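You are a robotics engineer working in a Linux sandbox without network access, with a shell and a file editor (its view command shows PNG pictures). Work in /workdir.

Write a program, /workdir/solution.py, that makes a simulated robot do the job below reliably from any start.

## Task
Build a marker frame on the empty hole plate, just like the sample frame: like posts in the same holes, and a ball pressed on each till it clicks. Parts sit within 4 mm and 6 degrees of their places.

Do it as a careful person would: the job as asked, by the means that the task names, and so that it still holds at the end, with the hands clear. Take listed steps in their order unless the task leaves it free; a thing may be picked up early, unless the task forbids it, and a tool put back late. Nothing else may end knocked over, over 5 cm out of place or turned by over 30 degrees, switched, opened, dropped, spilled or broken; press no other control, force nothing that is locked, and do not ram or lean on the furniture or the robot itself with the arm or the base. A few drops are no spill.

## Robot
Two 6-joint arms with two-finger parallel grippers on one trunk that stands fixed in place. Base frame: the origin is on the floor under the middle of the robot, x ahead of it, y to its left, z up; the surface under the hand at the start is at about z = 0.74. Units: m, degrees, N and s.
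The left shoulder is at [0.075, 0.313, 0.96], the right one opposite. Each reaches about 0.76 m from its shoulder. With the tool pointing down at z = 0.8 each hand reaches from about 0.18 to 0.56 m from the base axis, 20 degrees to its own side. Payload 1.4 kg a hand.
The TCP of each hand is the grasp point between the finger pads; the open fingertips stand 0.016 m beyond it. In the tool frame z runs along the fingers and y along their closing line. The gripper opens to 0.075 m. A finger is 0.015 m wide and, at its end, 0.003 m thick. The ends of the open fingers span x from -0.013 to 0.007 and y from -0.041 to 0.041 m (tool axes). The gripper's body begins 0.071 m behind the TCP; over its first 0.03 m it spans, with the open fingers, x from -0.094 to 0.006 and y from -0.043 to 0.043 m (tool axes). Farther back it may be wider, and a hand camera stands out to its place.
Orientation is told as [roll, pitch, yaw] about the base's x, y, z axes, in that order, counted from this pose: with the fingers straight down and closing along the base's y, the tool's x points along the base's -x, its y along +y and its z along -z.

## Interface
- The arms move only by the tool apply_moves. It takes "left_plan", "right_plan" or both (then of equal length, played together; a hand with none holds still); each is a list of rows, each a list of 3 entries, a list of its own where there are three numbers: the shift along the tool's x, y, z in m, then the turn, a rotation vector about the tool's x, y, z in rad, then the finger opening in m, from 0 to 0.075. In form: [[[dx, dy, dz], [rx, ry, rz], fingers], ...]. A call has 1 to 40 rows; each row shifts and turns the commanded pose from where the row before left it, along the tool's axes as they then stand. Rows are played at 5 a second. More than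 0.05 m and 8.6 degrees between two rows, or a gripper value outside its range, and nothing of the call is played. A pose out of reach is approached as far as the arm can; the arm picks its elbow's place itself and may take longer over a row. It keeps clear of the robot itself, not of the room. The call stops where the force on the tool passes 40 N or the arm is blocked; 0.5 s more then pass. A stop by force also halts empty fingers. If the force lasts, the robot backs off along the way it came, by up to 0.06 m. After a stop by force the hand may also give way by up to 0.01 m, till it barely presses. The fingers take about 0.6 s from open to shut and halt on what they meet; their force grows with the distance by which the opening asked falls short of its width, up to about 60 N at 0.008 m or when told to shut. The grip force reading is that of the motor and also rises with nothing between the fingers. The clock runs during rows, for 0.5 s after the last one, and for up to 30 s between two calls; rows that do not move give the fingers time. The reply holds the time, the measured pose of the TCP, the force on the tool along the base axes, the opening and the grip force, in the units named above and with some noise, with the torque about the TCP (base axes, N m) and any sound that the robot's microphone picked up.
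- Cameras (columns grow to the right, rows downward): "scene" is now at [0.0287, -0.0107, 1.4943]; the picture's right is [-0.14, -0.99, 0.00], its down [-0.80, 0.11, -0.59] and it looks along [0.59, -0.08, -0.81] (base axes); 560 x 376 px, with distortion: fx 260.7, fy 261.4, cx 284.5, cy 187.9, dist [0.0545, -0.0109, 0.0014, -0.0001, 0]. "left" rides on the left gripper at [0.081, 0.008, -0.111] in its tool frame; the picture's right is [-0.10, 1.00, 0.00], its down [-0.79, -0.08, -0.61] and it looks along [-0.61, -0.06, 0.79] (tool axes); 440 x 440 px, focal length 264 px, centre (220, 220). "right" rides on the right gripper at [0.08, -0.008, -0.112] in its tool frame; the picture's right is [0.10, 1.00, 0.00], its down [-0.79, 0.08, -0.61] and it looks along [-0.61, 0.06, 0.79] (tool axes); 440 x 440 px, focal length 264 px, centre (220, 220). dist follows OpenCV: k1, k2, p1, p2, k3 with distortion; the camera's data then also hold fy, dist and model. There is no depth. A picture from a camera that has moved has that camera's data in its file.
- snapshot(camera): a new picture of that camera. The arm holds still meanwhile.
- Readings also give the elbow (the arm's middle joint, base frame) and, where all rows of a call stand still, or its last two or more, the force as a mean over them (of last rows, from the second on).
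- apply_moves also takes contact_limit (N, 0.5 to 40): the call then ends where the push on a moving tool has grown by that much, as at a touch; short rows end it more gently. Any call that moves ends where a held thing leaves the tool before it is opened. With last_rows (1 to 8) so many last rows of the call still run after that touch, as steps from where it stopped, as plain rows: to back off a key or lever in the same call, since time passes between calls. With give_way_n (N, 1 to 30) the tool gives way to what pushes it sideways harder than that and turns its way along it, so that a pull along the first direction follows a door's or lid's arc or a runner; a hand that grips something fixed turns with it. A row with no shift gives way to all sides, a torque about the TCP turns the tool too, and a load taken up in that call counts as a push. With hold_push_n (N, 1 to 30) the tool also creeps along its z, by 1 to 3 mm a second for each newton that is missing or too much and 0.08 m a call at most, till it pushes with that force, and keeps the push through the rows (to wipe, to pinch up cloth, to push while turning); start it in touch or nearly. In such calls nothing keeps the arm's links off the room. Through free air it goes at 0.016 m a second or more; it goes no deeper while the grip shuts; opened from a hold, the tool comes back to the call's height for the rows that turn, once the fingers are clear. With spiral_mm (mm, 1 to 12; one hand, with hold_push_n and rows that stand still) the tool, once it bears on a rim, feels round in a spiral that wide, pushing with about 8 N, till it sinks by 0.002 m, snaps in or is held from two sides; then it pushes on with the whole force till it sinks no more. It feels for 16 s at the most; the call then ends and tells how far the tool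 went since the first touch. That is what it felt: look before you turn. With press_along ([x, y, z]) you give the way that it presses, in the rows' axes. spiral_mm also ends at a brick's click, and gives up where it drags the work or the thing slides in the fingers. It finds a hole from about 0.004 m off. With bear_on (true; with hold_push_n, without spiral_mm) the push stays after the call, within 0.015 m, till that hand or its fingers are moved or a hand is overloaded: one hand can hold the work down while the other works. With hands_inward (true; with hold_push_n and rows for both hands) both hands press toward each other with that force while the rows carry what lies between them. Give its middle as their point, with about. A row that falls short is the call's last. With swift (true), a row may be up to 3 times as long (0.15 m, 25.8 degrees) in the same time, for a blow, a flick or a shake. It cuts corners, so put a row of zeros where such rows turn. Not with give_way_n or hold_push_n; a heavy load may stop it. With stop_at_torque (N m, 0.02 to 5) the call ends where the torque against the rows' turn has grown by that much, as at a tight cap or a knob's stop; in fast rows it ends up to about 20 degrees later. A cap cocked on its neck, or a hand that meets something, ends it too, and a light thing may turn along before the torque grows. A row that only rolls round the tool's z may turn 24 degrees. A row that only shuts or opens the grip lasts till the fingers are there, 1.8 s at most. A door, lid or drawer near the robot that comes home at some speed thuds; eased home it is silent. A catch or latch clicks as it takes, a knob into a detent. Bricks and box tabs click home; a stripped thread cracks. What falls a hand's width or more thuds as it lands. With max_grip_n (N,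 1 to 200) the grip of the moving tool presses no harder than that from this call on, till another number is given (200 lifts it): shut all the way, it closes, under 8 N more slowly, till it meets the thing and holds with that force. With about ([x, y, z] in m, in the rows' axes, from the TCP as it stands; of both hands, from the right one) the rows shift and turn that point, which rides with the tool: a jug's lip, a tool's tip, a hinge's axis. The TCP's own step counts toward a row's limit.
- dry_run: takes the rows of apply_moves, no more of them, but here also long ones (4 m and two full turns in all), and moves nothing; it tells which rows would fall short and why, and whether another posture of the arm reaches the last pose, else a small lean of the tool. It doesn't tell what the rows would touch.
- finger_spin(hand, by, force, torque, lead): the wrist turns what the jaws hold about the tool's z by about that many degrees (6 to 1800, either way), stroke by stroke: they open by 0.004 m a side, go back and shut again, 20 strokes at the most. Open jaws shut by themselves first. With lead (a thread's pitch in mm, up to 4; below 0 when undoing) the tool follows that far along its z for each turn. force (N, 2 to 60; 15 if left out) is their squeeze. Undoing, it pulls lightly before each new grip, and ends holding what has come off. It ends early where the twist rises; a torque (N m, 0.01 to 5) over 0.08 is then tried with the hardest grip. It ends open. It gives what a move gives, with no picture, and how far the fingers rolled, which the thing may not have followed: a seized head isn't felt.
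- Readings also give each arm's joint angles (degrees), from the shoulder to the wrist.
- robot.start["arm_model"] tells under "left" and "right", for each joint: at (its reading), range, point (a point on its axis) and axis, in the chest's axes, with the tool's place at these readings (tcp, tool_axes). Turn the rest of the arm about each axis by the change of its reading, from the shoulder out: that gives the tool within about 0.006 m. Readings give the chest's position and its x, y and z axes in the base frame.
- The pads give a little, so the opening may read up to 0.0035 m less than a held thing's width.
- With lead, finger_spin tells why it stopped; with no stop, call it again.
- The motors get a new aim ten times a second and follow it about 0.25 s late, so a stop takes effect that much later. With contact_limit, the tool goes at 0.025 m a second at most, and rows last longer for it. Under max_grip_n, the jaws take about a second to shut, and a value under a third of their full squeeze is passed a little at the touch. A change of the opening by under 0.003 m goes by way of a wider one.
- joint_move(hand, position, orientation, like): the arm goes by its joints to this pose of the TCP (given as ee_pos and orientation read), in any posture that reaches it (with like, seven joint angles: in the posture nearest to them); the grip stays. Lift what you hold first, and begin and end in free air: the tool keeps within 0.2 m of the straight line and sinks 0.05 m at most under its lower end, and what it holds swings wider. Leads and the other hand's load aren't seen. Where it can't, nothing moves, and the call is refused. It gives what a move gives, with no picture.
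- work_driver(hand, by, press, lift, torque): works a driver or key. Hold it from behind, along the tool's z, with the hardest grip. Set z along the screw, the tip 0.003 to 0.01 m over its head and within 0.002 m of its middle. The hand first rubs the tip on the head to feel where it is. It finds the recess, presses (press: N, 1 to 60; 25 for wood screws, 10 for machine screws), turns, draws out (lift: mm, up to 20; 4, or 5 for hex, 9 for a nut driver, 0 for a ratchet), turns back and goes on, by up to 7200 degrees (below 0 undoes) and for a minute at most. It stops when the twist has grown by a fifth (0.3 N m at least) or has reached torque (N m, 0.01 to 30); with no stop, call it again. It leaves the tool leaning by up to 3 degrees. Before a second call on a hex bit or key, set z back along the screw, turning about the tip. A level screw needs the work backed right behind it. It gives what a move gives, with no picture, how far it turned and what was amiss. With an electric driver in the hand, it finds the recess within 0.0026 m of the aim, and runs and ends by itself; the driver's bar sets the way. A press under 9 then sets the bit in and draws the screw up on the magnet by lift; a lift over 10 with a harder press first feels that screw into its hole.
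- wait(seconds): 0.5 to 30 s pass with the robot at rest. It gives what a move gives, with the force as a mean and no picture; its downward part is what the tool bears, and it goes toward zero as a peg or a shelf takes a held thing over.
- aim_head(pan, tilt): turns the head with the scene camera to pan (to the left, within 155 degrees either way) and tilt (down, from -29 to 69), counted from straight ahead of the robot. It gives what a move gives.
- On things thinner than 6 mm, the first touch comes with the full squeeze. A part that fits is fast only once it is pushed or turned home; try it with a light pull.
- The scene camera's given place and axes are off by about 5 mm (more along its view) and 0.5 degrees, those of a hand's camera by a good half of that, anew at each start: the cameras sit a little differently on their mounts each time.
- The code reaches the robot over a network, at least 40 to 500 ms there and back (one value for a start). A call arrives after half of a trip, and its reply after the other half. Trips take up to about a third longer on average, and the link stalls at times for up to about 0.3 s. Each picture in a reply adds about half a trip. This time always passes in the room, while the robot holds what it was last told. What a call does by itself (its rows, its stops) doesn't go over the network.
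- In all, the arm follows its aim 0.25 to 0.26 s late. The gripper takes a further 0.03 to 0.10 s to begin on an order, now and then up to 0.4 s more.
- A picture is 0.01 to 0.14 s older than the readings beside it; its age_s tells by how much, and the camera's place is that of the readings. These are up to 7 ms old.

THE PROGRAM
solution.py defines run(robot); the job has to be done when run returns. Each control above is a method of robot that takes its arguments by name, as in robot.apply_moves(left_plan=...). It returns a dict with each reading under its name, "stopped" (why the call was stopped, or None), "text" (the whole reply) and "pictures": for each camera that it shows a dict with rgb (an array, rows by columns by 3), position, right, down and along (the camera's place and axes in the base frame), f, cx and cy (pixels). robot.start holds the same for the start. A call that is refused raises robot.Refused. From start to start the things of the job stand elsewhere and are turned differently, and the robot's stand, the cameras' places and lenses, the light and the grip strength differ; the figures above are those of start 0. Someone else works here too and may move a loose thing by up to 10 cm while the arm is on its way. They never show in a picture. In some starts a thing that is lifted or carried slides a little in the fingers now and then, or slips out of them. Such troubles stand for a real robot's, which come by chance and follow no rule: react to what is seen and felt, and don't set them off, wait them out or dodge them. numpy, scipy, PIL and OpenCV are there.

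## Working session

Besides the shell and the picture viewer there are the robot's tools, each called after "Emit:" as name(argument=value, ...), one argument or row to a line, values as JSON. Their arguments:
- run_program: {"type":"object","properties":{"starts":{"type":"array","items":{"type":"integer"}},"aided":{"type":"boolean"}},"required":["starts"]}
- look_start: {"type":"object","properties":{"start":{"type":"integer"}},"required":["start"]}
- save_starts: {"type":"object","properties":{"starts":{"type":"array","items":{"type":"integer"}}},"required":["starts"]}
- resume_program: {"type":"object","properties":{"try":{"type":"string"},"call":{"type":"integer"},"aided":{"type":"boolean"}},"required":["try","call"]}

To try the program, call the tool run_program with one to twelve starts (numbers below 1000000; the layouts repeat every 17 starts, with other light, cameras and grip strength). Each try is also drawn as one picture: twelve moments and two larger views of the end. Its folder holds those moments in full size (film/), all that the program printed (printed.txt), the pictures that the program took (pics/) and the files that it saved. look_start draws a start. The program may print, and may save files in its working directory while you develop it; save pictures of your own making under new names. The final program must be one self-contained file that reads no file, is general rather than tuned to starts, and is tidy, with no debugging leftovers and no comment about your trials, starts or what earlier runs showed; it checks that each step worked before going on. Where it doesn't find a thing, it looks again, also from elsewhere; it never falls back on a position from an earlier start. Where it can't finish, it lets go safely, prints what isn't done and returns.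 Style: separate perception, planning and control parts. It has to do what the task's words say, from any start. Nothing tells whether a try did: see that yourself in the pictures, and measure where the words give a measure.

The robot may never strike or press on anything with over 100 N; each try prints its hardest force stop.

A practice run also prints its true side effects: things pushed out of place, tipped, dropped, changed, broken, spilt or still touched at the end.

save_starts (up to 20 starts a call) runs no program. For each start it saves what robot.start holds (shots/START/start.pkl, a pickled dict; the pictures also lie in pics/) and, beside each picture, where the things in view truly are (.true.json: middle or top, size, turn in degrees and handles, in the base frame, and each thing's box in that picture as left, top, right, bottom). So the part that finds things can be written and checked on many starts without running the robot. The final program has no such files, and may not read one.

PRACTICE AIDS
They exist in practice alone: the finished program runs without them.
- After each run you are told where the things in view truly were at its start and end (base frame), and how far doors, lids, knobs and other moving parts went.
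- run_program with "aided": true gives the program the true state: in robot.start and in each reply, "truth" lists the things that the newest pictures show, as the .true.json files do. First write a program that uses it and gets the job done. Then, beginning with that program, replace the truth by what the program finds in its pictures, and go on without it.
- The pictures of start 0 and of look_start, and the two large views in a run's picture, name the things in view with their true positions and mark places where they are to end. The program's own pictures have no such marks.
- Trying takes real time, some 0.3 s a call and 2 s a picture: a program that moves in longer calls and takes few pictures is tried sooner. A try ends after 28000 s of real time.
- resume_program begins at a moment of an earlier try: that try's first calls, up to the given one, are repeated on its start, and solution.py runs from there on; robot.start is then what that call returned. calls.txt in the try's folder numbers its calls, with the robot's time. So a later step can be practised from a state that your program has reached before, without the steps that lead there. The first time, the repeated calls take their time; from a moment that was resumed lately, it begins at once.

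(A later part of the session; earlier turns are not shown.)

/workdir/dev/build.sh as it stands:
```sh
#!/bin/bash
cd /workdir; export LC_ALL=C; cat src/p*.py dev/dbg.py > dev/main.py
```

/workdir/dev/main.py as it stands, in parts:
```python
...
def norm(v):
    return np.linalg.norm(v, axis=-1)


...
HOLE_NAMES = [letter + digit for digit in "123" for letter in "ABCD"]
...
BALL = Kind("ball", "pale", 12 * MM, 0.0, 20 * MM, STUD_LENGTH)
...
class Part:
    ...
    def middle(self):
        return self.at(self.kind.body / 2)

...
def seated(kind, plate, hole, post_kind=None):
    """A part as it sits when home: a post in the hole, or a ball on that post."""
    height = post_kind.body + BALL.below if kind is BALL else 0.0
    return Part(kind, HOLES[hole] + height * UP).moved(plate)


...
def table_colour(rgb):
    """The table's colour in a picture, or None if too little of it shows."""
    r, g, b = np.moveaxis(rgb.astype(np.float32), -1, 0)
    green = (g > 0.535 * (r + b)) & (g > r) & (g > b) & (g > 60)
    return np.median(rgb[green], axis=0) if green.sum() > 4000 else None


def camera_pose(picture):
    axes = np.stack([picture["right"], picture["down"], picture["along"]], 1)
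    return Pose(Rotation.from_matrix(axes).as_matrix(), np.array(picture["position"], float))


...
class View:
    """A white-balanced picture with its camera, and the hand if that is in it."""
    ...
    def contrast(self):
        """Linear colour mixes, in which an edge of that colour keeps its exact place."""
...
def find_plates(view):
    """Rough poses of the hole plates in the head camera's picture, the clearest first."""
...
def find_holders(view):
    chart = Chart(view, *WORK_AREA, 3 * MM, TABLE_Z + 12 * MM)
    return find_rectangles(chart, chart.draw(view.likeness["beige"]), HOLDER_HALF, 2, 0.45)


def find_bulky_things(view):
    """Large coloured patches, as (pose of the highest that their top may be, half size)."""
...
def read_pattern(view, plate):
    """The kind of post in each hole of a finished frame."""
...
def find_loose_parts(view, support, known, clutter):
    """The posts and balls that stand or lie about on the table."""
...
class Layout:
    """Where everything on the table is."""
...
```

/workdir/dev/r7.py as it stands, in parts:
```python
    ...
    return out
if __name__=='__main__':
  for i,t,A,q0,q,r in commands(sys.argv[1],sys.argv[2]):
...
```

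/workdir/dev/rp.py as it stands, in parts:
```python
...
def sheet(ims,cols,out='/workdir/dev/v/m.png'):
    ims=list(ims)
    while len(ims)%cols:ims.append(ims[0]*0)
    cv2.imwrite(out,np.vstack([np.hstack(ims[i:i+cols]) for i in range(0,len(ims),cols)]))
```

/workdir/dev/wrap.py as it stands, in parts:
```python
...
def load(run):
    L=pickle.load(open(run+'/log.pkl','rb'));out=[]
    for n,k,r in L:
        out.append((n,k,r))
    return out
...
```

```bash
cd /workdir; cat src/p4_ctrl.py src/p5_job.py dev/dbg.py dev/stub_main.py dev/wrap.py
```

```text
# =============================================================================
# Control
# =============================================================================

class Setback(Exception):
    """A step did not work; the job has to look again and go on from there."""


JOINTS = np.arange(6)
SHOULDER_JOINT, WRIST_PITCH, WRIST_YAW = 1, 3, 4
STIFFNESS = np.array([80.0, 80.0, 80.0, 10.0, 10.0, 10.0])


class Arm:
    """One arm with its gripper and camera.  Poses given to it are true ones.

    Its joints are soft and stick.  Long moves therefore lead each joint by its
    friction, and fine ones are made of short pulses; both learn as they go.
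    """

    def __init__(self, robot, name, calibration, table):
        self.robot, self.name, self.side = robot, name, SIDES[name]
        self.calibration, self.table = calibration, table
        self.friction = np.ones(6)
        self.stiction = np.array([[0, 0.15, 0, 0.35, 0.3, 0],          # going back
                                  [0, 0.4, 0, 0.35, 0.3, 0]]) * DEG      # going forth
        self.opening, self.held, self.aim = FULL_OPENING, None, None
        self._read(robot.start)
        self.picture = robot.start["pictures"][name]
        self.given_camera = self.camera = forward(self.q, self.side).inverse() @ camera_pose(self.picture)

    @property
    def model(self):
        return self.calibration.models[self.side]

    @property
    def pose(self):
        return self.model.pose(self.q)

    def _read(self, reply):
        rot = Rotation.from_euler("xyz", reply[self.name + "_orientation"], degrees=True).as_matrix()
        pose = Pose(rot @ TOOL_DOWN, np.array(reply[self.name + "_ee_pos"]))
        angles = np.delete(reply[self.name + "_joint angles"], 2) * DEG
        self.q = blend(angles, 0.04 * DEG, pose, 0.04 * DEG, self.side)
        self.width = reply[self.name + "_opening"]
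        self.force = np.array(reply[self.name + "_force"])
        self.reply = reply

    def look(self):
        self.picture = self.robot.snapshot(camera=self.name)["pictures"][self.name]
        pose = camera_pose(self.picture) @ self.given_camera.inverse()
        self.q = blend(self.q, 0.08 * DEG, pose, 0.04 * DEG, self.side)
        return self.view()

    def view(self):
        """The last picture, placed by what is now known of the arm."""
        return View(self.picture, self.pose @ self.camera, self.table, self.pose, self.width)

    def wait(self, seconds=0.5):
        self._read(self.robot.wait(seconds=seconds))

    def anchor(self):
        """Make the commanded pose known again by commanding one outright."""
        pose = forward(self.lead(self.q), self.side)
        angles = Rotation.from_matrix(pose.rot @ TOOL_DOWN).as_euler("xyz", degrees=True)
        self._read(self.robot.joint_move(hand=self.name, position=pose.pos.tolist(),
                                         orientation=angles.tolist(),
                                         like=self.reply[self.name + "_joint angles"]))
        self.aim = pose

    def play(self, aims, opening=None):
        """Command these joint angles, one row each; returns the reply's text."""
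        if self.aim is None:
            self.anchor()
        self.opening = self.opening if opening is None else opening
        rows, poses, last = [], [], self.aim
        for aim in np.clip(aims, JOINT_RANGE[0] - 7 * DEG, JOINT_RANGE[1] + 5 * DEG):
            goal = forward(aim, self.side)
            count = int(max(norm(goal.pos - last.pos) / (49 * MM), norm(turn_vector(last.rot.T @ goal.rot)) / (8.5 * DEG))) + 1
            for left in range(count, 0, -1):
                shift = np.round((goal.pos - last.pos) @ last.rot / left, 4)
                swing = np.round(turn_vector(last.rot.T @ goal.rot) / left, 4)
                last = last @ Pose(turn(swing), shift)
                rows.append([shift.tolist(), swing.tolist(), float(self.opening)])
                poses.append(last)
        text = ""
        for first in range(0, len(rows), 40):
            self._read(self.robot.apply_moves(**{self.name + "_plan": rows[first:first + 40]}))
            text += self.reply["text"]
            self.aim = poses[:first + 40][-1]
            if self.reply["stopped"] or "out of reach" in self.reply["text"]:
                self.aim = None
                break
        return text

    def lead(self, q, way=0):
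        """The aims with which joints at q go back (-1), rest (0) or go forth (1)."""
        back, forth = sliding_lag(q)
        return q + (forth - back) / 2 + way * self.friction * (forth + back) / 2

    def follow(self, path, opening=None, learn=True):
        """Move through these joint angles."""
        steps = np.diff(np.vstack([self.q, path]), axis=0)
        way = np.clip(steps / (0.08 * DEG), -1, 1)
        aims = self.lead(path, way)
        self.play(np.vstack([aims, aims[-1], aims[-1], self.lead(path[-1])]), opening)
        if self.aim is None:
            raise Setback(f"the {self.name} arm was stopped: {self.reply['stopped']}")
        if learn and len(path) > 3:
            sure = np.abs(way[-3:].mean(0)) > 0.99
            self.friction += 0.2 * sure * np.clip((path[-1] - self.q) / (aims[-1] - path[-1] + 1e-9), -0.4, 0.4)

    def go_straight(self, pose, opening=None, step=12 * MM, learn=True):
        path = self.model.joints(straight(self.pose, pose, step))
        if not in_range(path, 6 * DEG).all():
            raise Setback(f"the {self.name} arm does not reach")
        self.follow(path, opening, learn)

    def travel(self, pose, blocks, opening=None):
        points = hand_points(self.opening if self.held is None else 2 * self.held.kind.radius)
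        if self.held is not None:
            points = np.vstack([points, part_points(self.held)])
        path = route(self.model, self.pose, pose, blocks, points)
        if path is None:
            raise Setback(f"the {self.name} arm finds no way")
        self.follow(path, opening)

    def nudge(self, change, rows, gain, learn=True):
        """Shift some joints a little, by a push past their friction that lasts so many rows."""
        start, way = self.q, np.sign(change)
        going = (way > 0).astype(int), JOINTS
        push = self.lead(start, way) + way * self.stiction[going] + change / gain
        self.play([self.lead(start)] + [push] * rows + [self.lead(start + change)])
        if learn:
            short = (change - (self.q - start)) * way / gain
            self.stiction[going] += np.clip(0.5 * short, -0.3 * DEG, 0.3 * DEG)

    def course(self, point, place):
        """What takes a point of the tool to a place, by shoulder and wrist alone.

        Returns the joints' changes and the way that the point goes with each.
        """
        slopes = jacobian(self.q, self.side, point)[:3]
        used = [SHOULDER_JOINT, WRIST_PITCH, WRIST_YAW]
        change = np.zeros(6)
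        change[used] = np.linalg.solve(slopes[:, used], place - self.pose.place(point))
        return change, change * norm(slopes.T)

    def dip(self, point, way, learn=True):
        """Swing the arm from the shoulder, so that a point of the tool goes this far down."""
        lever = norm(jacobian(self.q, self.side, point)[:3, SHOULDER_JOINT])
        self.nudge((JOINTS == SHOULDER_JOINT) * way / lever, 3, 0.9, learn)

    def steer(self, point, place, heights, tolerance):
        """Bring a point of the tool to where a dip, between the two heights long, ends at place.

        Returns whether it was there already.
        """
        for attempt in range(4):
            change, ways = self.course(point, place)
            height = ways[SHOULDER_JOINT]
            astray = (np.abs(ways) > tolerance) & (JOINTS != SHOULDER_JOINT)
            note(self, "steer", ways[[1, 3, 4]] / MM)  # dbg
            if height < heights[0] or (height > heights[1] and not astray.any()):
                self.dip(point, height - np.mean(heights))
            elif astray.any():
                self.nudge(np.clip(change, -1.5 * DEG, 1.5 * DEG) * astray, 1, 0.34)
            else:
                return attempt == 0
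        return False

    def rest(self, opening=None):
        """Stay where the arm is, without pushing."""
        self.play([self.lead(self.q)] * 2, opening)

    def push(self, point, force):
        """Bear for a moment with this force at a point of the tool; returns the reply's text."""
        give = jacobian(self.q, self.side, point)[:3].T @ force / STIFFNESS
        aim = self.lead(self.q, np.clip(give / (0.3 * DEG), -1, 1) * (STIFFNESS > 20)) + give
        return self.play([self.q + 0.6 * (aim - self.q), aim, aim, aim])


# =============================================================================
# The job
# =============================================================================

HEAD_TILT = 55
PAD = np.array([0, 0, 8]) * MM
PAD_GIVE = 1.7 * MM


class Job:
    def __init__(self, robot):
        self.robot = robot
        self.calibration = Calibration()
        pictures = robot.start["pictures"]
        colours = {name: table_colour(picture["rgb"]) for name, picture in pictures.items()}
        usual = next((colour for colour in colours.values() if colour is not None), 140 * TABLE_COLOUR)
        self.arms = {side: Arm(robot, name, self.calibration, usual if colours[name] is None else colours[name])
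                     for name, side in SIDES.items()}
        self.head_shift = np.zeros(3)
        self.sample, self.slots, self.layout = None, [], None

    # ------------------------------------------------------------- looking round

    def head_view(self):
        picture = self.robot.snapshot(camera="scene")["pictures"]["scene"]
        return View(picture, camera_pose(picture).shifted(self.head_shift), table_colour(picture["rgb"]))

    def park(self, arm):
        blocks = [TABLE] if self.layout is None else self.layout.blocks()
        arm.travel(park_pose(arm.side), blocks)

    def survey(self):
        view = self.head_view()
        plates = find_plates(view)
        if self.sample is None:
            patterns = [read_pattern(view, plate) for plate in plates]
            index = int(np.argmax([len(pattern) for pattern in patterns]))
            self.sample = plates[index]
            for hole, kind in patterns[index].items():
                self.slots += [Slot(kind, hole, kind), Slot(BALL, hole, kind)]
            self.calibration.place_plate(plates[1 - index])
        plates.sort(key=lambda plate: norm(plate.pos - self.sample.pos))
        self.sample, plate = plates
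        self.seen_plate = plate
        holders = find_holders(view)
        clutter = find_bulky_things(view)
        filled = frozenset() if self.layout is None else self.layout.filled
        models = [slot.on(self.sample) for slot in self.slots]
        fixtures = [Block(plate_middle(self.sample), PLATE_HALF), *map(Block.around, models),
                    *(Block(holder.shifted(8 * MM * UP), HOLDER_HALF) for holder in holders),
                    *(Block(*patch) for patch in clutter)]
        layout = Layout(self.calibration.plate, tuple(fixtures), tuple(holders), (), filled)
        known = models + [slot.on(plate) for slot in filled]
        loose = find_loose_parts(view, layout.support, known, clutter)
        self.layout = replace(layout, loose=tuple(loose))

    def find_camera(self, arm):
        shifts = []
        for yaw in (0, -20, -35, 15, -50):
            arm.travel(Pose(tool_rotation(0.0, arm.side * yaw * DEG), np.array([0.3, 0.38 * arm.side, 0.9])),
                       self.layout.blocks())
            arm.look()
            colour = table_colour(arm.picture["rgb"])
            arm.table = arm.table if colour is None else colour
            shift = camera_shift(arm.view())
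            note(arm, "shift", None if shift is None else shift / MM)  # dbg
            if shift is not None:
                if any(norm(shift - other) < 1 * MM for other in shifts):
                    shifts = [shift]
                    break
                shifts.append(shift)
        if shifts:
            arm.camera = arm.given_camera.shifted(np.median(shifts, axis=0))

    def sight_plate(self, arm, rough=False):
        """Learn from the plate in the arm's last picture; returns it as this arm now sees it."""
        view = arm.view()
        sight = None if rough else track_plate(view, self.calibration.plate)
        sight = sight or locate_plate(view, self.calibration.plate, 30 * MM)
        if sight is None:
            return None
        in_tool = view.tool.inverse() @ sight.pose
        note(arm, "plate", sight.rings, (sight.pose.pos - self.calibration.plate.pos) / MM, turn_vector(sight.pose.rot @ self.calibration.plate.rot.T) / DEG)  # dbg
        self.calibration.learn(arm.side, arm.q, view.tool, sight)
        self.layout = replace(self.layout, plate=self.calibration.plate)
        return arm.pose @ in_tool

    def calibrate(self, arm):
        self.find_camera(arm)
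        for index, q in enumerate(viewing_postures(arm.model, self.layout.plate, self.layout.blocks(), 6)):
            arm.travel(arm.model.pose(q), self.layout.blocks())
            arm.look()
            self.sight_plate(arm, index < 3)
        self.park(arm)

    def prepare(self):
        for arm in self.arms.values():
            self.park(arm)
        self.robot.aim_head(pan=0, tilt=HEAD_TILT)
        self.survey()
        for arm in self.arms.values():
            self.calibrate(arm)
        self.head_shift = self.head_shift + self.calibration.plate.pos - self.seen_plate.pos
        self.survey()

    # ------------------------------------------------------------- taking a part

    def holds(self, arm, kind):
        return abs(arm.width + PAD_GIVE - 2 * kind.radius) < 2.5 * MM

    def pick(self, move):
        arm, grip, kind = self.arms[move.side], move.grip, move.part.kind
        goal = tool_poses(grip, move.part, move.spin)
        arm.travel(goal.shifted(LOOK_LIFT * UP), self.layout.blocks(), pick_opening(kind) + 6 * MM)
        far_view = arm.look()
        found = study_part(far_view, move.part, self.layout.support, [self.layout.plate, self.sample])
        if found is None:
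            raise Setback(f"the {kind.name} is not where it was")
        others = tuple(other for other in self.layout.loose if other is not move.part)
        self.layout = replace(self.layout, loose=(*others, found))
        if angle_between(found.axis, move.part.axis) > 15 * DEG:
            return False

        goal = nearest_pose(grip, found, goal)
        arm.go_straight(goal.shifted(1 * MM * UP))
        heights = (-2.5 * MM, 3 * MM) if found.upright else (-1 * MM, 2 * MM)
        for _ in range(4):
            view = arm.look()
            part, agreement = measure_resting(view, found)
            note(arm, "at", agreement, part, (pinpoint(far_view.eye, found.origin, view.eye, part.origin) - part.origin) / MM)  # dbg
            part = replace(part, origin=pinpoint(far_view.eye, found.origin, view.eye, part.origin))
            if agreement < 0.2:
                raise Setback(f"the {kind.name} has moved")
            goal = nearest_pose(grip, part, goal)
            if arm.steer(PAD, goal.place(PAD), heights, np.array([0, 0, 0, 2, 1.1, 0]) * MM):
                break
        held = part.moved(arm.pose.inverse())
        arm.rest(0.0)
        if not self.holds(arm, kind):
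            raise Setback(f"the fingers missed the {kind.name}")
        arm.held = Part(kind, held.origin * [1, 0, 1], unit(held.axis * [1, 0, 1]))
        note(arm, "gripped", held.origin / MM, grip.origin / MM)  # dbg
        self.layout = replace(self.layout, loose=others)
        arm.go_straight(arm.pose.shifted(22 * MM * UP), step=6 * MM, learn=False)
        return True

    # ------------------------------------------------------------- putting it on

    def measure_held(self, arm, tip_height=None):
        """Refit the held part in the last picture, keeping its tip's height unless one is given."""
        view, guess = arm.view(), arm.held.moved(arm.pose)
        part, agreement = fit_part(view, guess, Doubt((3 * MM, 1 * MM, 3 * MM), (1 * DEG, 0.5 * DEG)), arm.pose.rot[:, Y])
        ray = unit(part.tip - view.eye)
        if tip_height is None:
            tip = view.eye + ray * dot(guess.tip - view.eye, ray)
        else:
            tip = view.at_height(part.tip, tip_height)
        held = replace(guess, origin=guess.origin + tip - guess.tip).moved(arm.pose.inverse())
        note(arm, "held", agreement, (held.origin - arm.held.origin) / MM, "size cue z", (part.tip - tip)[Z] / MM, "view", angle_between(ray, -UP) / DEG)  # dbg
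        arm.held = held

    def sight_slot(self, arm, slot):
        """Look, and return the held part as it would sit in the slot."""
        arm.look()
        plate = self.sight_plate(arm)
        if plate is None:
            raise Setback("the plate is not where it was")
        if slot.kind is not BALL:
            return slot.on(plate)
        post, agreement = fit_part(arm.view(), slot.base.on(plate),
                                   Doubt((0.3 * MM, 0.3 * MM, 0.05 * MM), (1.5 * DEG, 1.5 * DEG)))
        note(arm, "post", agreement, (post.at(slot.post.body) - slot.base.on(plate).at(slot.post.body)) / MM)  # dbg
        return Part(BALL, post.at(slot.post.body + BALL.below), plate.rot[:, Z])

    def line_up(self, arm, slot):
        """Bring the held part's tip over the hole or stud; returns where it has to enter."""
        stroke = slot.kind.stroke
        target = self.sight_slot(arm, slot)
        self.measure_held(arm)
        arm.go_straight(nearest_pose(arm.held, target, arm.pose).shifted((stroke + 6 * MM) * UP), step=6 * MM)
        for _ in range(8):
            mouth = self.sight_slot(arm, slot).tip + stroke * UP
            self.measure_held(arm)
            if arm.steer(arm.held.tip, mouth, (3 * MM, 9 * MM), 0.6 * MM):
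                break
        note_truth(arm, slot)  # dbg
        return mouth

    def way_to_go(self, arm, slot):
        """Look how far the held part's tip is from home."""
        target = self.sight_slot(arm, slot)
        self.measure_held(arm)
        note(arm, "gap", (arm.pose.place(arm.held.tip) - target.tip) / MM)  # dbg
        return target.tip - arm.pose.place(arm.held.tip)

    def enter(self, arm, slot):
        """Line the held part up and lower it.  If it lands on the rim, that shows its true length."""
        mouth = self.line_up(arm, slot)
        tip = arm.held.tip
        arm.dip(tip, arm.course(tip, mouth)[1][SHOULDER_JOINT] + 8 * MM, learn=False)
        note(arm, "dipped", (arm.pose.place(tip) - mouth) / MM)  # dbg
        for force in (4, 0):
            way = self.way_to_go(arm, slot)
            if -way[Z] < slot.kind.stroke - 3 * MM:
                return True
            if force:
                arm.push(tip, -force * UP)
                note(arm, "pushed", force, (arm.pose.place(tip) - mouth) / MM)  # dbg
                arm.rest()
        note_truth(arm, slot)  # dbg
        self.measure_held(arm, (arm.pose.place(arm.held.tip) + way)[Z] + slot.kind.stroke)
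        arm.go_straight(arm.pose.shifted(12 * MM * UP), step=6 * MM, learn=False)
        return False

    def mount(self, arm, slot):
        kind = slot.kind
        stance = mount_stance(arm.model, arm.held, slot, self.layout)
        goal = tool_poses(arm.held, slot.on(self.layout.plate), stance.spin)
        arm.travel(goal.shifted((kind.stroke + 22 * MM) * UP), self.layout.blocks())
        if not any(self.enter(arm, slot) for _ in range(4)):
            raise Setback(f"the {slot} does not go on")
        tip, home = arm.held.tip, slot.on(self.layout.plate).tip
        arm.go_straight(arm.pose.shifted((home - arm.pose.place(tip)) * UP), step=4 * MM, learn=False)
        note(arm, "sunk", (arm.pose.place(tip) - home) / MM)  # dbg
        for force in (4, 9, 14, 20) if kind is BALL else (4,):
            text = arm.push(tip, -force * UP)
            note(arm, "pushed", force, (arm.pose.place(tip) - home) / MM)  # dbg
        arm.rest()
        way = self.way_to_go(arm, slot)
        note_truth(arm, slot)  # dbg
        self.let_go(arm)
        self.layout = replace(self.layout, filled=self.layout.filled | {slot})

    def let_go(self, arm):
        arm.rest(pick_opening(arm.held.kind))
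        arm.held = None
        arm.go_straight(arm.pose.shifted(40 * MM * UP))

    # ------------------------------------------------------------- the whole

    def work(self):
        self.prepare()
        for _ in range(6):
            slots = [slot for slot in self.slots if slot not in self.layout.filled]
            slots = [slot for slot in slots if slot.kind is BALL and slot.base in self.layout.filled] or [slot for slot in slots if slot.kind is not BALL]
            if not slots:
                break
            move = choose_move(self.calibration.models, self.layout, slots, lambda side, thing: 0)
            note(None, "MOVE", move.side, move.part, str(move.slot), tilt_of(move.grip) / DEG, move.cost, move.direct)  # dbg
            arm = self.arms[move.side]
            if self.pick(move):
                self.mount(arm, move.slot)
            self.park(arm)
            self.survey()


# ---- development only
np.set_printoptions(precision=2, suppress=True, linewidth=220)
REC = [None]
def _fmt(a):
    if isinstance(a, Part): return f"{a.kind.name}@{np.round(a.origin*1000,1)}" + ("" if a.tilt < 0.01 else f"ax{a.axis}")
    if isinstance(a, (float, np.floating)): return f"{a:.2f}"
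    return str(a)
def note(arm, tag, *a):
    R = REC[0]; x = ""
    if arm is not None:
        r = arm.reply
        extra = {k: v for k, v in r.items() if not k.startswith(('left', 'right', 'chest', 'head')) and k not in ('t', 'text', 'pictures', 'truth', 'arm_model', 'stops so far') and v}
        if tag in ('dipped', 'sunk', 'pushed', 'gripped', 'gap'): x = f" F={np.round(arm.force)} w={arm.width*1000:.1f} {extra or ''}"
    print(f"[{getattr(R,'n','')}]{'' if arm is None else arm.name[0]} {tag}", *map(_fmt, a), x)
def note_truth(arm, slot):
    T = getattr(REC[0], 'truth', None)
    if not T: return
    p = arm.held.moved(arm.pose).middle
    print("      truth", [(t['name'][:6], t['centre'], t['tilt']) for t in T if t['name'] == 'hole plate' or (t['name'].endswith(('post', 'ball')) and norm(np.array(t['centre'][:2]) - p[:2]) < 0.02)], "thought", np.round(p, 4).tolist())
import sys; sys.path.insert(0,'/workdir/dev')
import main,wrap
def run(robot):
    R=main.REC[0]=wrap.Rec(robot)
    try: main.Job(R).work()
    finally: R.save()
import pickle,glob,cv2,os,numpy as np
class Refused(Exception): pass
def load(run):
    L=pickle.load(open(run+'/log.pkl','rb'));out=[]
    for n,k,r in L:
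        out.append((n,k,r))
    return out
def pack(r):
    if not isinstance(r,dict) or not r.get('pictures'): return r
    return dict(r,pictures={c:dict(p,rgb=cv2.imencode('.png',p['rgb'],[cv2.IMWRITE_PNG_COMPRESSION,1])[1]) for c,p in r['pictures'].items()})
def unpack(r):
    if not isinstance(r,dict) or not r.get('pictures'): return r
    return dict(r,pictures={c:dict(p,rgb=cv2.imdecode(p['rgb'],1)) for c,p in r['pictures'].items()})
class End(BaseException): pass
class Rec:
    """Records calls; replays the first `upto` calls of an earlier log."""
    def __init__(S,robot,run=None,upto=None):
        S.robot=robot;S.Refused=robot.Refused if robot else Refused
        S.old=load(run) if run else []
        if upto is not None:S.old=S.old[:upto+1]
        S.start=unpack(S.old[0][2]) if S.old else robot.start
        S.log=[('start',{},pack(dict(S.start)))];S.truth=None
    @property
    def n(S): return len(S.log)-1
    def __getattr__(S,name):
        def f(**k):
            if len(S.log)<len(S.old):
                n,k0,r=S.old[len(S.log)]
                if n!=name: raise End(f'replay diverged at {len(S.log)}: {n} vs {name}')
                S.log.append((n,k0,r));r=unpack(r)
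                if isinstance(r,str): raise S.Refused(r)
            else:
                if S.robot is None: raise End('end of log')
                try: r=getattr(S.robot,name)(**k)
                except S.Refused as e:
                    S.log.append((name,k,str(e)));raise
                S.log.append((name,k,pack(r)))
            if r.get('truth') is not None:S.truth=r['truth']
            return r
        return f
    def save(S): pickle.dump(S.log,open('log.pkl','wb'))
```

```bash
cd /workdir; cat dev/t_sv.py; cat dev/rp.py; cat dev/replay.py; ls runs; python3 -c "
import json
for t in json.load(open('shots/2/pics/000_scene.true.json')) if isinstance(json.load(open('shots/2/pics/000_scene.true.json')),list) else json.load(open('shots/2/pics/000_scene.true.json')).items(): print(t)
"
```

```text
import sys,pickle;sys.path.insert(0,'/workdir/dev')
from rp import *
ims=[]
for run in ('005_start2','005_start13'):
    L=pickle.load(open(f'runs/{run}/log.pkl','rb'));P=L[3][2]['pictures']['scene']
    print(table_colour(P['rgb']))
    ims.append(cv2.resize(P['rgb'][90:290,100:420,::-1],None,fx=4,fy=4,interpolation=cv2.INTER_CUBIC))
sheet(ims,1)
"""Replay a run offline with current code, collecting views and fits."""
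import sys,glob,io,contextlib;sys.path.insert(0,'/workdir/dev')
import main,wrap
from main import *
np.set_printoptions(precision=2,suppress=True,linewidth=200)
def rundir(r): return sorted(glob.glob(f'/workdir/runs/{r}*'))[0]
def draw(view,parts,centre,half=45,sc=4,plate=None,gain=1.0):
    c=view.project(centre).round().astype(int)
    M=np.array([[-sc,0,(half+c[0])*sc],[0,-sc,(half+c[1])*sc]],float)
    if view.tool is None: M=np.array([[sc,0,(half-c[0])*sc],[0,sc,(half-c[1])*sc]],float)
    im=cv2.warpAffine(np.clip(view.rgb[...,::-1]*150*gain,0,255).astype(np.uint8),M,(2*half*sc,)*2,flags=cv2.INTER_CUBIC)
    def pts(P,col):
        for u in view.project(P)@M[:,:2].T+M[:,2]: cv2.circle(im,tuple(int(x) for x in np.clip(u*16,-1e6,1e6)),16,col,-1,cv2.LINE_AA,4)
    for p,col in zip(parts,[(0,255,0),(255,0,255),(255,255,0)]*9):
        for piece in outline(view.eye,p,dot(view.eye-p.origin,p.axis)): pts(piece[1],col)
        if p.kind is not BALL: pts(arc(p.tip,4*MM,*across(p.axis),np.arange(12)*30*DEG)[0],col)
    if plate is not None: pts(plate.place((HOLES[:,None]+heading(np.arange(12)*30*DEG)*RING_RADIUS).reshape(-1,3)),(0,0,255))
    return im
def sheet(ims,cols,out='/workdir/dev/v/m.png'):
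    ims=list(ims)
    while len(ims)%cols:ims.append(ims[0]*0)
    cv2.imwrite(out,np.vstack([np.hstack(ims[i:i+cols]) for i in range(0,len(ims),cols)]))
import sys,time;sys.path.insert(0,'/workdir/dev')
from rp import *
R=main.REC[0]=wrap.Rec(None,rundir(sys.argv[1]))
try: Job(R).work()
except wrap.End as e: print(e)
002_start7
003_start0
004_start0
005_start0
005_start13
005_start2
005_start8
006_start0
007_start0
008_start0
009_start0
010_start0
011_start0
012_start0
012_start2
012_start8
013_start0
013_start8
014_start8
015_start0
015_start8
('time_s', 0.0)
('things', [{'name': 'hole plate', 'centre': [0.395, 0.0, 0.75], 'size': [0.204, 0.154, 0.02], 'yaw': 173.0, 'tilt': 0, 'foot_top_z': [0.74, 0.76], 'box': [261, 186, 314, 246]}, {'name': 'short post', 'centre': [0.57, 0.095, 0.765], 'size': [0.013, 0.013, 0.05], 'yaw': -63.0, 'tilt': 0, 'foot_top_z': [0.74, 0.79]}, {'name': 'short post', 'centre': [0.389, 0.15, 0.765], 'size': [0.013, 0.013, 0.05], 'yaw': -135.0, 'tilt': 0, 'foot_top_z': [0.74, 0.79], 'box': [243, 208, 248, 216]}, {'name': 'medium post', 'centre': [0.404, 0.254, 0.779], 'size': [0.013, 0.013, 0.068], 'yaw': -65.0, 'tilt': 0, 'foot_top_z': [0.745, 0.813], 'box': [212, 200, 218, 208]}, {'name': 'medium post', 'centre': [0.432, 0.313, 0.779], 'size': [0.013, 0.013, 0.068], 'yaw': -65.0, 'tilt': 0, 'foot_top_z': [0.745, 0.813], 'box': [196, 193, 204, 202]}, {'name': 'long post', 'centre': [0.467, 0.237, 0.788], 'size': [0.013, 0.013, 0.086], 'yaw': -65.0, 'tilt': 0, 'foot_top_z': [0.745, 0.831]}, {'name': 'long post', 'centre': [0.449, 0.275, 0.788], 'size': [0.013, 0.013, 0.086], 'yaw': -65.0, 'tilt': 0, 'foot_top_z': [0.745, 0.831], 'box': [207, 186, 215, 198]}, {'name': 'marker ball', 'centre': [0.618, -0.139, 0.756], 'size': [0.024, 0.024, 0.032],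 'yaw': -52.0, 'tilt': 0, 'foot_top_z': [0.74, 0.772], 'box': [322, 160, 328, 168]}, {'name': 'marker ball', 'centre': [0.446, -0.214, 0.756], 'size': [0.024, 0.024, 0.032], 'yaw': 100.0, 'tilt': 0, 'foot_top_z': [0.74, 0.772], 'box': [346, 197, 353, 205]}, {'name': 'marker ball', 'centre': [0.509, -0.316, 0.756], 'size': [0.024, 0.024, 0.032], 'yaw': 146.0, 'tilt': 0, 'foot_top_z': [0.74, 0.772]}, {'name': 'marker ball', 'centre': [0.49, 0.125, 0.756], 'size': [0.024, 0.024, 0.032], 'yaw': -116.0, 'tilt': 0, 'foot_top_z': [0.74, 0.772], 'box': [254, 185, 257, 193]}, {'name': 'marker ball', 'centre': [0.627, 0.025, 0.756], 'size': [0.024, 0.024, 0.032], 'yaw': 179.0, 'tilt': 0, 'foot_top_z': [0.74, 0.772], 'box': [281, 158, 288, 165]}, {'name': 'marker ball', 'centre': [0.574, -0.276, 0.756], 'size': [0.024, 0.024, 0.032], 'yaw': 61.0, 'tilt': 0, 'foot_top_z': [0.74, 0.772]}, {'name': 'post holder', 'centre': [0.427, 0.264, 0.75], 'size': [0.128, 0.094, 0.02], 'yaw': -65.0, 'tilt': 0, 'foot_top_z': [0.74, 0.76], 'box': [195, 193, 237, 222]}, {'name': 'ball holder', 'centre': [0.525, -0.19, 0.748], 'size': [0.128, 0.094, 0.017], 'yaw': -90.0, 'tilt': 0, 'foot_top_z': [0.74, 0.757], 'box': [322, 173, 358, 197]}])
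```

Emit:
save_starts(
  starts=[17,18,19,20,21,22,23,24,25,26,27,28,29,30,31,32,33,34,35,36],
)

```text
shots/17: start.pkl, pics/000_scene.true.json, pics/000_right.true.json, pics/000_left.true.json
shots/18: start.pkl, pics/000_scene.true.json, pics/000_right.true.json, pics/000_left.true.json
shots/19: start.pkl, pics/000_scene.true.json, pics/000_right.true.json, pics/000_left.true.json
shots/20: start.pkl, pics/000_scene.true.json, pics/000_right.true.json, pics/000_left.true.json
shots/21: start.pkl, pics/000_scene.true.json, pics/000_right.true.json, pics/000_left.true.json
shots/22: start.pkl, pics/000_scene.true.json, pics/000_right.true.json, pics/000_left.true.json
shots/23: start.pkl, pics/000_scene.true.json, pics/000_right.true.json, pics/000_left.true.json
shots/24: start.pkl, pics/000_scene.true.json, pics/000_right.true.json, pics/000_left.true.json
shots/25: start.pkl, pics/000_scene.true.json, pics/000_right.true.json, pics/000_left.true.json
shots/26: start.pkl, pics/000_scene.true.json, pics/000_right.true.json, pics/000_left.true.json
shots/27: start.pkl, pics/000_scene.true.json, pics/000_right.true.json, pics/000_left.true.json
shots/28: start.pkl, pics/000_scene.true.json, pics/000_right.true.json, pics/000_left.true.json
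shots/29: start.pkl, pics/000_scene.true.json, pics/000_right.true.json, pics/000_left.true.json
shots/30: start.pkl, pics/000_scene.true.json, pics/000_right.true.json, pics/000_left.true.json
shots/31: start.pkl, pics/000_scene.true.json, pics/000_right.true.json, pics/000_left.true.json
shots/32: start.pkl, pics/000_scene.true.json, pics/000_right.true.json, pics/000_left.true.json
shots/33: start.pkl, pics/000_scene.true.json, pics/000_right.true.json, pics/000_left.true.json
shots/34: start.pkl, pics/000_scene.true.json, pics/000_right.true.json, pics/000_left.true.json
shots/35: start.pkl, pics/000_scene.true.json, pics/000_right.true.json, pics/000_left.true.json
shots/36: start.pkl, pics/000_scene.true.json, pics/000_right.true.json, pics/000_left.true.json
```

Emit:
save_starts(
  starts=[37,38,39,40,41,42,43,44,45,46,47,48,49,50,51,52,53,54,55,56],
)

```text
shots/37: start.pkl, pics/000_scene.true.json, pics/000_right.true.json, pics/000_left.true.json
shots/38: start.pkl, pics/000_scene.true.json, pics/000_right.true.json, pics/000_left.true.json
shots/39: start.pkl, pics/000_scene.true.json, pics/000_right.true.json, pics/000_left.true.json
shots/40: start.pkl, pics/000_scene.true.json, pics/000_right.true.json, pics/000_left.true.json
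shots/41: start.pkl, pics/000_scene.true.json, pics/000_right.true.json, pics/000_left.true.json
shots/42: start.pkl, pics/000_scene.true.json, pics/000_right.true.json, pics/000_left.true.json
shots/43: start.pkl, pics/000_scene.true.json, pics/000_right.true.json, pics/000_left.true.json
shots/44: start.pkl, pics/000_scene.true.json, pics/000_right.true.json, pics/000_left.true.json
shots/45: start.pkl, pics/000_scene.true.json, pics/000_right.true.json, pics/000_left.true.json
shots/46: start.pkl, pics/000_scene.true.json, pics/000_right.true.json, pics/000_left.true.json
shots/47: start.pkl, pics/000_scene.true.json, pics/000_right.true.json, pics/000_left.true.json
shots/48: start.pkl, pics/000_scene.true.json, pics/000_right.true.json, pics/000_left.true.json
shots/49: start.pkl, pics/000_scene.true.json, pics/000_right.true.json, pics/000_left.true.json
shots/50: start.pkl, pics/000_scene.true.json, pics/000_right.true.json, pics/000_left.true.json
shots/51: start.pkl, pics/000_scene.true.json, pics/000_right.true.json, pics/000_left.true.json
shots/52: start.pkl, pics/000_scene.true.json, pics/000_right.true.json, pics/000_left.true.json
shots/53: start.pkl, pics/000_scene.true.json, pics/000_right.true.json, pics/000_left.true.json
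shots/54: start.pkl, pics/000_scene.true.json, pics/000_right.true.json, pics/000_left.true.json
shots/55: start.pkl, pics/000_scene.true.json, pics/000_right.true.json, pics/000_left.true.json
shots/56: start.pkl, pics/000_scene.true.json, pics/000_right.true.json, pics/000_left.true.json
```

```bash
cd /workdir; cat dev/t_scene.py; bash dev/build.sh
```

```text
import sys,pickle,json,time;sys.path.insert(0,'/workdir/dev')
from main import *
np.set_printoptions(precision=1,suppress=True,linewidth=200)
for i in map(int,sys.argv[1:]):
    s=pickle.load(open(f'shots/{i}/start.pkl','rb'));P=s['pictures']['scene'];T=json.load(open(f'shots/{i}/pics/000_scene.true.json'))['things']
    t0=time.time();v=View(P,camera_pose(P),table_colour(P['rgb']))
    pl=find_plates(v);ho=find_holders(v);bu=find_bulky_things(v)
    print(i,'plates',[(np.round(plate_middle(p).pos[:2],3).tolist(),round(p.yaw/DEG)) for p in pl],T[0]['centre'],T[0]['yaw'],'holders',[(np.round(p.pos[:2],3).tolist(),round(p.yaw/DEG)) for p in ho],'bulk',[(np.round(p.pos[:2],2).tolist(),(h*1000).round().tolist()) for p,h in bu],round(time.time()-t0,1))
    def support(kind,p): return TABLE_Z+((0.012 if kind is BALL else 0.02) if any(covers(h,HOLDER_HALF,p) for h in ho) else 0)
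    o=''
    for k in POSTS+(BALL,):
        for sc,p in spot_parts(v,k,WORK_AREA,support):
            if any(covers(plate_middle(q),PLATE_HALF,p.origin,0.06) for q in pl if q.pos[0]>0.7):continue
            e=[(norm(np.array(t['centre'][:2])-p.middle[:2])*1000) for t in T if t['name'].endswith(k.name)]
            o+=f"{k.name[0]}{'' if p.upright else 'L'}:{sc:.2f}/{min(e+[999]):.0f} "
    print('   ',o,len(T)-3,round(time.time()-t0,1))
```

```bash
cd /workdir; cat > dev/t_col.py <<'E'
import sys,pickle,json,time;sys.path.insert(0,'/workdir/dev')
from rp import *
ims=[]
for i in range(57):
    s=pickle.load(open(f'shots/{i}/start.pkl','rb'));P=s['pictures']['scene'];T=json.load(open(f'shots/{i}/pics/000_scene.true.json'))['things']
    tc=table_colour(P['rgb']);v=View(P,camera_pose(P),tc)
    o=''
    for name,key in (('short post','red'),('medium post','yellow'),('long post','blue')):
        vals=[]
        for t in T:
            if t['name']==name and 'box' in t:
                l,tp,r,b=t['box'];pa=v.rgb[max(tp-2,0):b+3,max(l-2,0):r+3].reshape(-1,3);c=v.contrast[key][max(tp-2,0):b+3,max(l-2,0):r+3].ravel()
                vals.append(pa[np.argsort(c)[-6:]].mean(0))
        if vals:o+=f' {key} {np.median(vals,0)}'
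    print(i,tc,o)
E
python3 dev/t_col.py
```

```text
0 [108. 121.  98.]  red [0.75 0.26 0.19] yellow [1.02 0.81 0.2 ] blue [0.27 0.45 0.74]
1 [154. 165. 134.]  red [0.68 0.31 0.23] yellow [0.96 0.82 0.28] blue [0.28 0.44 0.66]
2 [103. 123. 111.]  red [0.48 0.26 0.19] yellow [0.97 0.87 0.32] blue [0.32 0.52 0.7 ]
3 [141. 153. 121.]  red [0.57 0.24 0.15] yellow [0.97 0.82 0.29] blue [0.34 0.49 0.72]
4 [125. 139. 111.]  red [0.68 0.28 0.2 ] yellow [1.05 0.84 0.26] blue [0.3  0.47 0.74]
5 [107. 114.  86.]  red [0.69 0.26 0.17]
6 [116. 137. 111.]  red [0.76 0.33 0.26] yellow [1.02 0.81 0.21]
7 [135. 145. 112.]  red [0.5  0.18 0.12] blue [0.26 0.41 0.63]
8 [109. 123.  99.]  red [0.77 0.27 0.21] yellow [1.08 0.88 0.3 ] blue [0.31 0.48 0.75]
9 [106. 120.  91.]  red [0.64 0.26 0.16]
10 [113. 130. 107.]  red [0.67 0.24 0.17] yellow [1.03 0.82 0.25] blue [0.27 0.43 0.7 ]
11 [128. 138. 104.]  red [0.8  0.35 0.27] yellow [0.85 0.7  0.22] blue [0.24 0.38 0.6 ]
12 [143. 156. 123.]  red [0.53 0.33 0.24] yellow [0.89 0.74 0.31]
13 [113. 130. 104.]  red [0.69 0.37 0.27] yellow [0.83 0.68 0.24] blue [0.29 0.44 0.66]
14 [108. 128. 106.]  red [0.71 0.4  0.3 ] yellow [1.01 0.85 0.35] blue [0.29 0.47 0.68]
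15 [109. 121.  95.]  red [0.78 0.29 0.21] yellow [1.1  0.88 0.26] blue [0.27 0.45 0.73]
16 [109. 124. 100.]  red [0.69 0.27 0.2 ] yellow [0.99 0.8  0.22] blue [0.25 0.42 0.69]
17 [155. 165. 130.]  red [0.69 0.31 0.22] yellow [1.   0.85 0.31] blue [0.3  0.45 0.66]
18 [135. 154. 120.]  red [0.67 0.36 0.27] yellow [1.01 0.83 0.35] blue [0.31 0.46 0.65]
19 [107. 114.  88.]  red [0.83 0.4  0.31] yellow [1.03 0.83 0.27] blue [0.32 0.47 0.73]
20 [104. 118.  94.]  red [0.64 0.27 0.17] yellow [1.13 0.96 0.34] blue [0.37 0.56 0.83]
21 [120. 146. 123.]  red [0.62 0.28 0.21] yellow [1.07 0.88 0.33] blue [0.33 0.5  0.77]
22 [121. 144. 128.]  red [0.63 0.3  0.23] yellow [0.94 0.78 0.31] blue [0.31 0.46 0.68]
23 [144. 153. 120.]  red [0.67 0.34 0.25] yellow [0.94 0.81 0.27] blue [0.27 0.42 0.64]
24 [116. 136. 115.]  red [0.67 0.29 0.22] yellow [1.01 0.82 0.29] blue [0.25 0.41 0.64]
25 [112. 125.  99.]  red [0.65 0.24 0.16] yellow [1.04 0.85 0.29] blue [0.27 0.42 0.65]
26 [105. 120.  95.]  red [0.67 0.31 0.22] yellow [0.99 0.82 0.3 ] blue [0.27 0.44 0.67]
27 [103. 120. 100.]  red [0.56 0.33 0.22] yellow [0.74 0.64 0.25] blue [0.2  0.3  0.42]
28 [123. 140. 110.]  red [0.83 0.37 0.29] yellow [0.79 0.64 0.17] blue [0.24 0.39 0.64]
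29 [123. 138. 107.]  red [0.64 0.22 0.14] yellow [1.07 0.86 0.26] blue [0.29 0.46 0.76]
30 [118. 132. 111.]  red [0.64 0.26 0.18] yellow [1.06 0.86 0.28] blue [0.31 0.48 0.75]
31 [105. 115.  85.]  red [0.67 0.3  0.18] yellow [0.95 0.8  0.23] blue [0.26 0.42 0.67]
32 [118. 146. 133.]  red [0.62 0.35 0.28] yellow [0.99 0.84 0.4 ] blue [0.28 0.43 0.6 ]
33 [105. 123.  99.]  red [0.7  0.28 0.2 ] yellow [1.02 0.82 0.24] blue [0.28 0.46 0.74]
34 [112. 129. 101.]  red [0.81 0.33 0.25] yellow [1.02 0.82 0.27] blue [0.27 0.45 0.71]
35 [145. 156. 119.]  red [0.72 0.28 0.2 ] yellow [0.96 0.81 0.21] blue [0.25 0.43 0.71]
36 [101. 115.  94.]  red [0.61 0.24 0.17] yellow [1.06 0.83 0.24] blue [0.28 0.39 0.59]
37 [131. 144. 116.]  red [0.65 0.27 0.19] yellow [1.07 0.9  0.29] blue [0.36 0.54 0.83]
38 [134. 149. 117.]  red [0.68 0.25 0.17] yellow [1.02 0.86 0.22] blue [0.33 0.51 0.8 ]
39 [123. 138. 110.]  red [0.6  0.31 0.22] yellow [0.93 0.77 0.31]
40 [126. 153. 131.]  red [0.73 0.36 0.3 ] yellow [1.01 0.83 0.33] blue [0.28 0.44 0.66]
41 [101. 120.  99.]  red [0.57 0.18 0.12] blue [0.28 0.45 0.75]
42 [124. 137. 114.]  red [0.73 0.29 0.23]
43 [126. 135. 102.]  red [0.64 0.25 0.16] yellow [0.99 0.8  0.24] blue [0.26 0.43 0.7 ]
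44 [115. 133. 108.]  red [0.63 0.28 0.2 ] yellow [0.99 0.81 0.3 ] blue [0.33 0.45 0.68]
45 [103. 118.  91.]  red [0.66 0.29 0.2 ] yellow [0.79 0.65 0.22] blue [0.25 0.37 0.55]
46 [133. 153. 127.]  red [0.71 0.24 0.17] yellow [0.81 0.66 0.19] blue [0.22 0.37 0.59]
47 [121. 141. 116.]  red [0.63 0.39 0.3 ] yellow [0.99 0.83 0.37] blue [0.32 0.47 0.65]
48 [107. 118.  95.]  red [0.77 0.31 0.24] yellow [1.03 0.84 0.21] blue [0.26 0.45 0.76]
49 [105. 120.  95.]  red [0.63 0.38 0.29] yellow [0.95 0.79 0.37] blue [0.3  0.44 0.59]
50 [115. 124.  92.]  red [0.76 0.29 0.2 ] yellow [1.08 0.88 0.23] blue [0.29 0.47 0.77]
51 [111. 132. 109.]  red [0.77 0.29 0.22] yellow [1.02 0.83 0.26] blue [0.27 0.45 0.72]
52 [105. 128. 110.]  red [0.72 0.29 0.23] yellow [1.07 0.86 0.3 ] blue [0.24 0.41 0.65]
53 [106. 121.  96.]  red [0.7  0.27 0.2 ] yellow [1.05 0.85 0.25] blue [0.29 0.45 0.75]
54 [134. 152. 123.]  red [0.63 0.38 0.28] yellow [1.04 0.89 0.42] blue [0.35 0.5  0.67]
55 [134. 162. 136.]  red [0.62 0.33 0.24] yellow [0.99 0.85 0.36] blue [0.29 0.48 0.68]
56 [125. 145. 122.]  red [0.64 0.36 0.27] yellow [0.97 0.81 0.37] blue [0.32 0.45 0.64]
```

```bash
cd /workdir; cat > dev/t_sv.py <<'E'
import sys,pickle,json,time;sys.path.insert(0,'/workdir/dev')
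from rp import *
from multiprocessing import Pool
cv2.setNumThreads(1)
def one(i):
    s=pickle.load(open(f'shots/{i}/start.pkl','rb'));P=s['pictures']['scene'];T=json.load(open(f'shots/{i}/pics/000_scene.true.json'))['things']
    t0=time.time();v=View(P,camera_pose(P),table_colour(P['rgb']))
    pl=find_plates(v);ho=find_holders(v);bu=find_bulky_things(v)
    pats=[read_pattern(v,p) for p in pl]
    o=f'{i:2d} pl{len(pl)} ho{len(ho)} bu{len(bu)} '+'/'.join(''.join(HOLE_NAMES[h]+k.name[0] for h,k in p.items()) for p in pats).replace('A1sD1sB2mA3lC3lD3m','OK')
    if len(pl)<2:return o
    k=int(np.argmax([len(p) for p in pats]))
    known=[seated(kk,pl[k],h,kind) for h,kind in pats[k].items() for kk in (kind,BALL)]
    lay=Layout(pl[1-k],(),tuple(ho),(),frozenset())
    found=find_loose_parts(v,lay.support,known,bu)
    T=[t for t in T if t['name'].endswith(('post','ball'))];hit=set();tp=[];fp=[]
    for p in found:
        e=[norm(np.array(t['centre'][:2])-p.middle[:2])*1000 if t['name'].endswith(p.kind.name) else 999 for t in T]
        j=int(np.argmin(e)) if e else None
        if j is not None and e[j]<22 and j not in hit:
            hit.add(j)
            if (T[j]['tilt']>80)==p.upright and p.kind is not BALL:fp.append(f'POSE{p.kind.name[0]}')
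        else:fp.append(f"{p.kind.name[0]}{np.round(p.middle[:2],2)}")
    return o+f' n{len(hit)} miss '+' '.join(t['name'][:1]+t['name'][-1]+str(t['box'][:2]) for j,t in enumerate(T) if j not in hit and 'box' in t)+' ghost '+' '.join(fp)+f' {time.time()-t0:.0f}s'
if __name__=='__main__':
    with Pool(2) as p:
        for o in p.imap(one,list(map(int,sys.argv[1:])) or range(57)):print(o)
E
python3 dev/t_sv.py
```

```text
 0 pl2 ho2 bu2 /OK n12 miss  ghost  4s
 1 pl1 ho1 bu2 
 2 pl2 ho0 bu2 /A1sD1sB2mC3lD3m n4 miss st[243, 208] ml[322, 160] ml[346, 197] ml[281, 158] ghost b[ 0.31 -0.05] b[0.23 0.49] b[0.26 0.5 ] 3s
 3 pl2 ho1 bu2 /OK n11 miss  ghost b[ 0.24 -0.53] 8s
 4 pl2 ho1 bu1 /OK n10 miss  ghost b[ 0.48 -0.04] b[ 0.51 -0.04] 3s
 5 pl2 ho1 bu2 /A1sD1sB2mC3lD3m n6 miss  ghost b[ 0.46 -0.08] b[0.47 0.16] b[ 0.49 -0.07] 3s
 6 pl2 ho1 bu2 OK/ n8 miss  ghost b[0.21 0.47] b[0.25 0.51] 3s
 7 pl2 ho1 bu4 /OK n10 miss  ghost b[0.58 0.19] 4s
 8 pl2 ho1 bu2 /OK n9 miss ml[364, 230] ghost  7s
 9 pl2 ho0 bu1 /A1sB2mA3lC3l n5 miss ml[351, 242] ghost b[ 0.48 -0.07] b[ 0.46 -0.54] b[ 0.25 -0.47] b[ 0.21 -0.44] b[ 0.23 -0.45] 3s
10 pl2 ho2 bu2 /OK n12 miss  ghost  4s
11 pl2 ho2 bu3 /OK n12 miss  ghost  3s
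12 pl1 ho2 bu2 
13 pl2 ho1 bu3 /OK n11 miss  ghost b[ 0.49 -0.07] 4s
14 pl2 ho1 bu2 /OK n11 miss  ghost b[ 0.24 -0.52] 8s
15 pl2 ho2 bu2 /OK n12 miss  ghost  4s
16 pl2 ho2 bu2 /OK n12 miss  ghost  6s
17 pl2 ho1 bu3 /OK n10 miss ml[295, 133] ghost b[ 0.47 -0.09] b[0.45 0.19] 8s
18 pl2 ho1 bu2 /OK n10 miss  ghost b[ 0.24 -0.53] b[ 0.34 -0.06] 6s
19 pl2 ho0 bu2 /D1sC3lD3m n7 miss  ghost b[0.42 0.06] b[ 0.47 -0.16] b[0.37 0.2 ] 4s
20 pl2 ho1 bu2 /OK n10 miss  ghost b[ 0.48 -0.27] 8s
21 pl2 ho2 bu2 /OK n12 miss  ghost  3s
22 pl2 ho2 bu2 /OK n12 miss  ghost b[0.47 0.01] 3s
23 pl2 ho0 bu3 /D1sB2mA3lC3lD3m n6 miss  ghost b[ 0.44 -0.09] b[0.48 0.12] b[ 0.48 -0.08] 8s
24 pl2 ho2 bu2 /OK n12 miss  ghost  6s
25 pl2 ho2 bu2 /OK n12 miss  ghost  6s
26 pl1 ho1 bu1 
27 pl2 ho1 bu3 /OK n8 miss st[236, 170] lt[229, 192] lt[220, 186] ghost b[0.22 0.49] b[0.24 0.52] 3s
28 pl2 ho2 bu2 /OK n10 miss  ghost  3s
29 pl2 ho2 bu2 /OK n10 miss st[296, 116] ml[348, 116] ghost s[ 0.67 -0.09] b[ 0.66 -0.28] 6s
30 pl2 ho1 bu2 /A1sD1sB2mA3lC3l n10 miss  ghost b[ 0.49 -0.04] b[ 0.5  -0.45] b[ 0.21 -0.4 ] b[ 0.23 -0.53] 4s
31 pl2 ho1 bu2 /OK n11 miss  ghost b[ 0.52 -0.32] b[ 0.54 -0.28] b[ 0.22 -0.45] b[ 0.31 -0.52] b[ 0.27 -0.5 ] 7s
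32 pl2 ho2 bu2 /OK n12 miss  ghost  3s
33 pl2 ho2 bu2 /OK n12 miss  ghost  6s
34 pl2 ho2 bu2 /OK n12 miss  ghost  4s
35 pl2 ho2 bu2 /OK n11 miss  ghost b[ 0.21 -0.5 ] b[ 0.23 -0.53] 6s
36 pl2 ho0 bu2 /OK n7 miss mt[192, 178] lt[219, 174] ghost b[ 0.46 -0.11] b[0.48 0.15] b[0.21 0.49] b[0.23 0.52] b[ 0.58 -0.46] 3s
37 pl2 ho1 bu2 /OK n10 miss  ghost b[ 0.21 -0.49] b[ 0.25 -0.54] 6s
38 pl2 ho2 bu2 /OK n12 miss  ghost  3s
39 pl1 ho1 bu3 
40 pl2 ho2 bu2 /OK n12 miss  ghost  4s
41 pl2 ho1 bu3 /OK n9 miss lt[201, 183] ghost  3s
42 pl2 ho0 bu2 D1sC3lD3m/ n5 miss ml[350, 174] ghost b[0.43 0.15] b[ 0.21 -0.46] b[0.26 0.44] b[ 0.26 -0.53] b[0.22 0.41] b[ 0.23 -0.49] b[0.24 0.43] 3s
43 pl1 ho1 bu2 
44 pl2 ho2 bu2 /OK n12 miss  ghost  4s
45 pl2 ho2 bu2 /OK n10 miss lt[270, 193] ghost b[0.21 0.47] b[0.23 0.5 ] b[0.26 0.52] 3s
46 pl2 ho1 bu3 /OK n9 miss lt[192, 204] ghost b[0.54 0.2 ] b[ 0.48 -0.15] b[0.58 0.2 ] b[ 0.51 -0.15] b[0.2  0.44] b[ 0.67 -0.43] b[0.3  0.51] 3s
47 pl2 ho1 bu2 /OK n10 miss st[290, 175] ghost b[ 0.49 -0.09] b[ 0.27 -0.48] b[ 0.26 -0.03] b[0.29 0.03] b[ 0.21 -0.45] b[0.31 0.08] b[0.47 0.26] 4s
48 pl1 ho1 bu2 OK
49 pl2 ho2 bu2 /OK n9 miss st[249, 205] lt[280, 172] lt[270, 169] ghost  2s
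50 pl2 ho1 bu2 /OK n9 miss  ghost b[ 0.22 -0.47] 6s
51 pl2 ho1 bu2 /OK n10 miss  ghost b[ 0.55 -0.14] 3s
52 pl2 ho2 bu2 /OK n10 miss  ghost b[ 0.22 -0.52] 6s
53 pl1 ho2 bu2 
54 pl1 ho1 bu2 
55 pl2 ho2 bu2 /OK n12 miss  ghost  4s
56 pl0 ho1 bu2 
```

```bash
cd /workdir; cat > /tmp/a.py <<'E'
import sys,pickle;sys.path.insert(0,'/workdir/dev')
from rp import *
ims=[]
for i in (27,49,56,2):
    s=pickle.load(open(f'shots/{i}/start.pkl','rb'));P=s['pictures']['scene']
    v=View(P,camera_pose(P),table_colour(P['rgb']))
    ims.append(cv2.resize(np.clip(v.rgb[70:270,140:420,::-1]*150,0,255).astype(np.uint8),None,fx=3,fy=3,interpolation=cv2.INTER_CUBIC))
sheet(ims,2)
E
python3 /tmp/a.py
```

```text
(no output)
```

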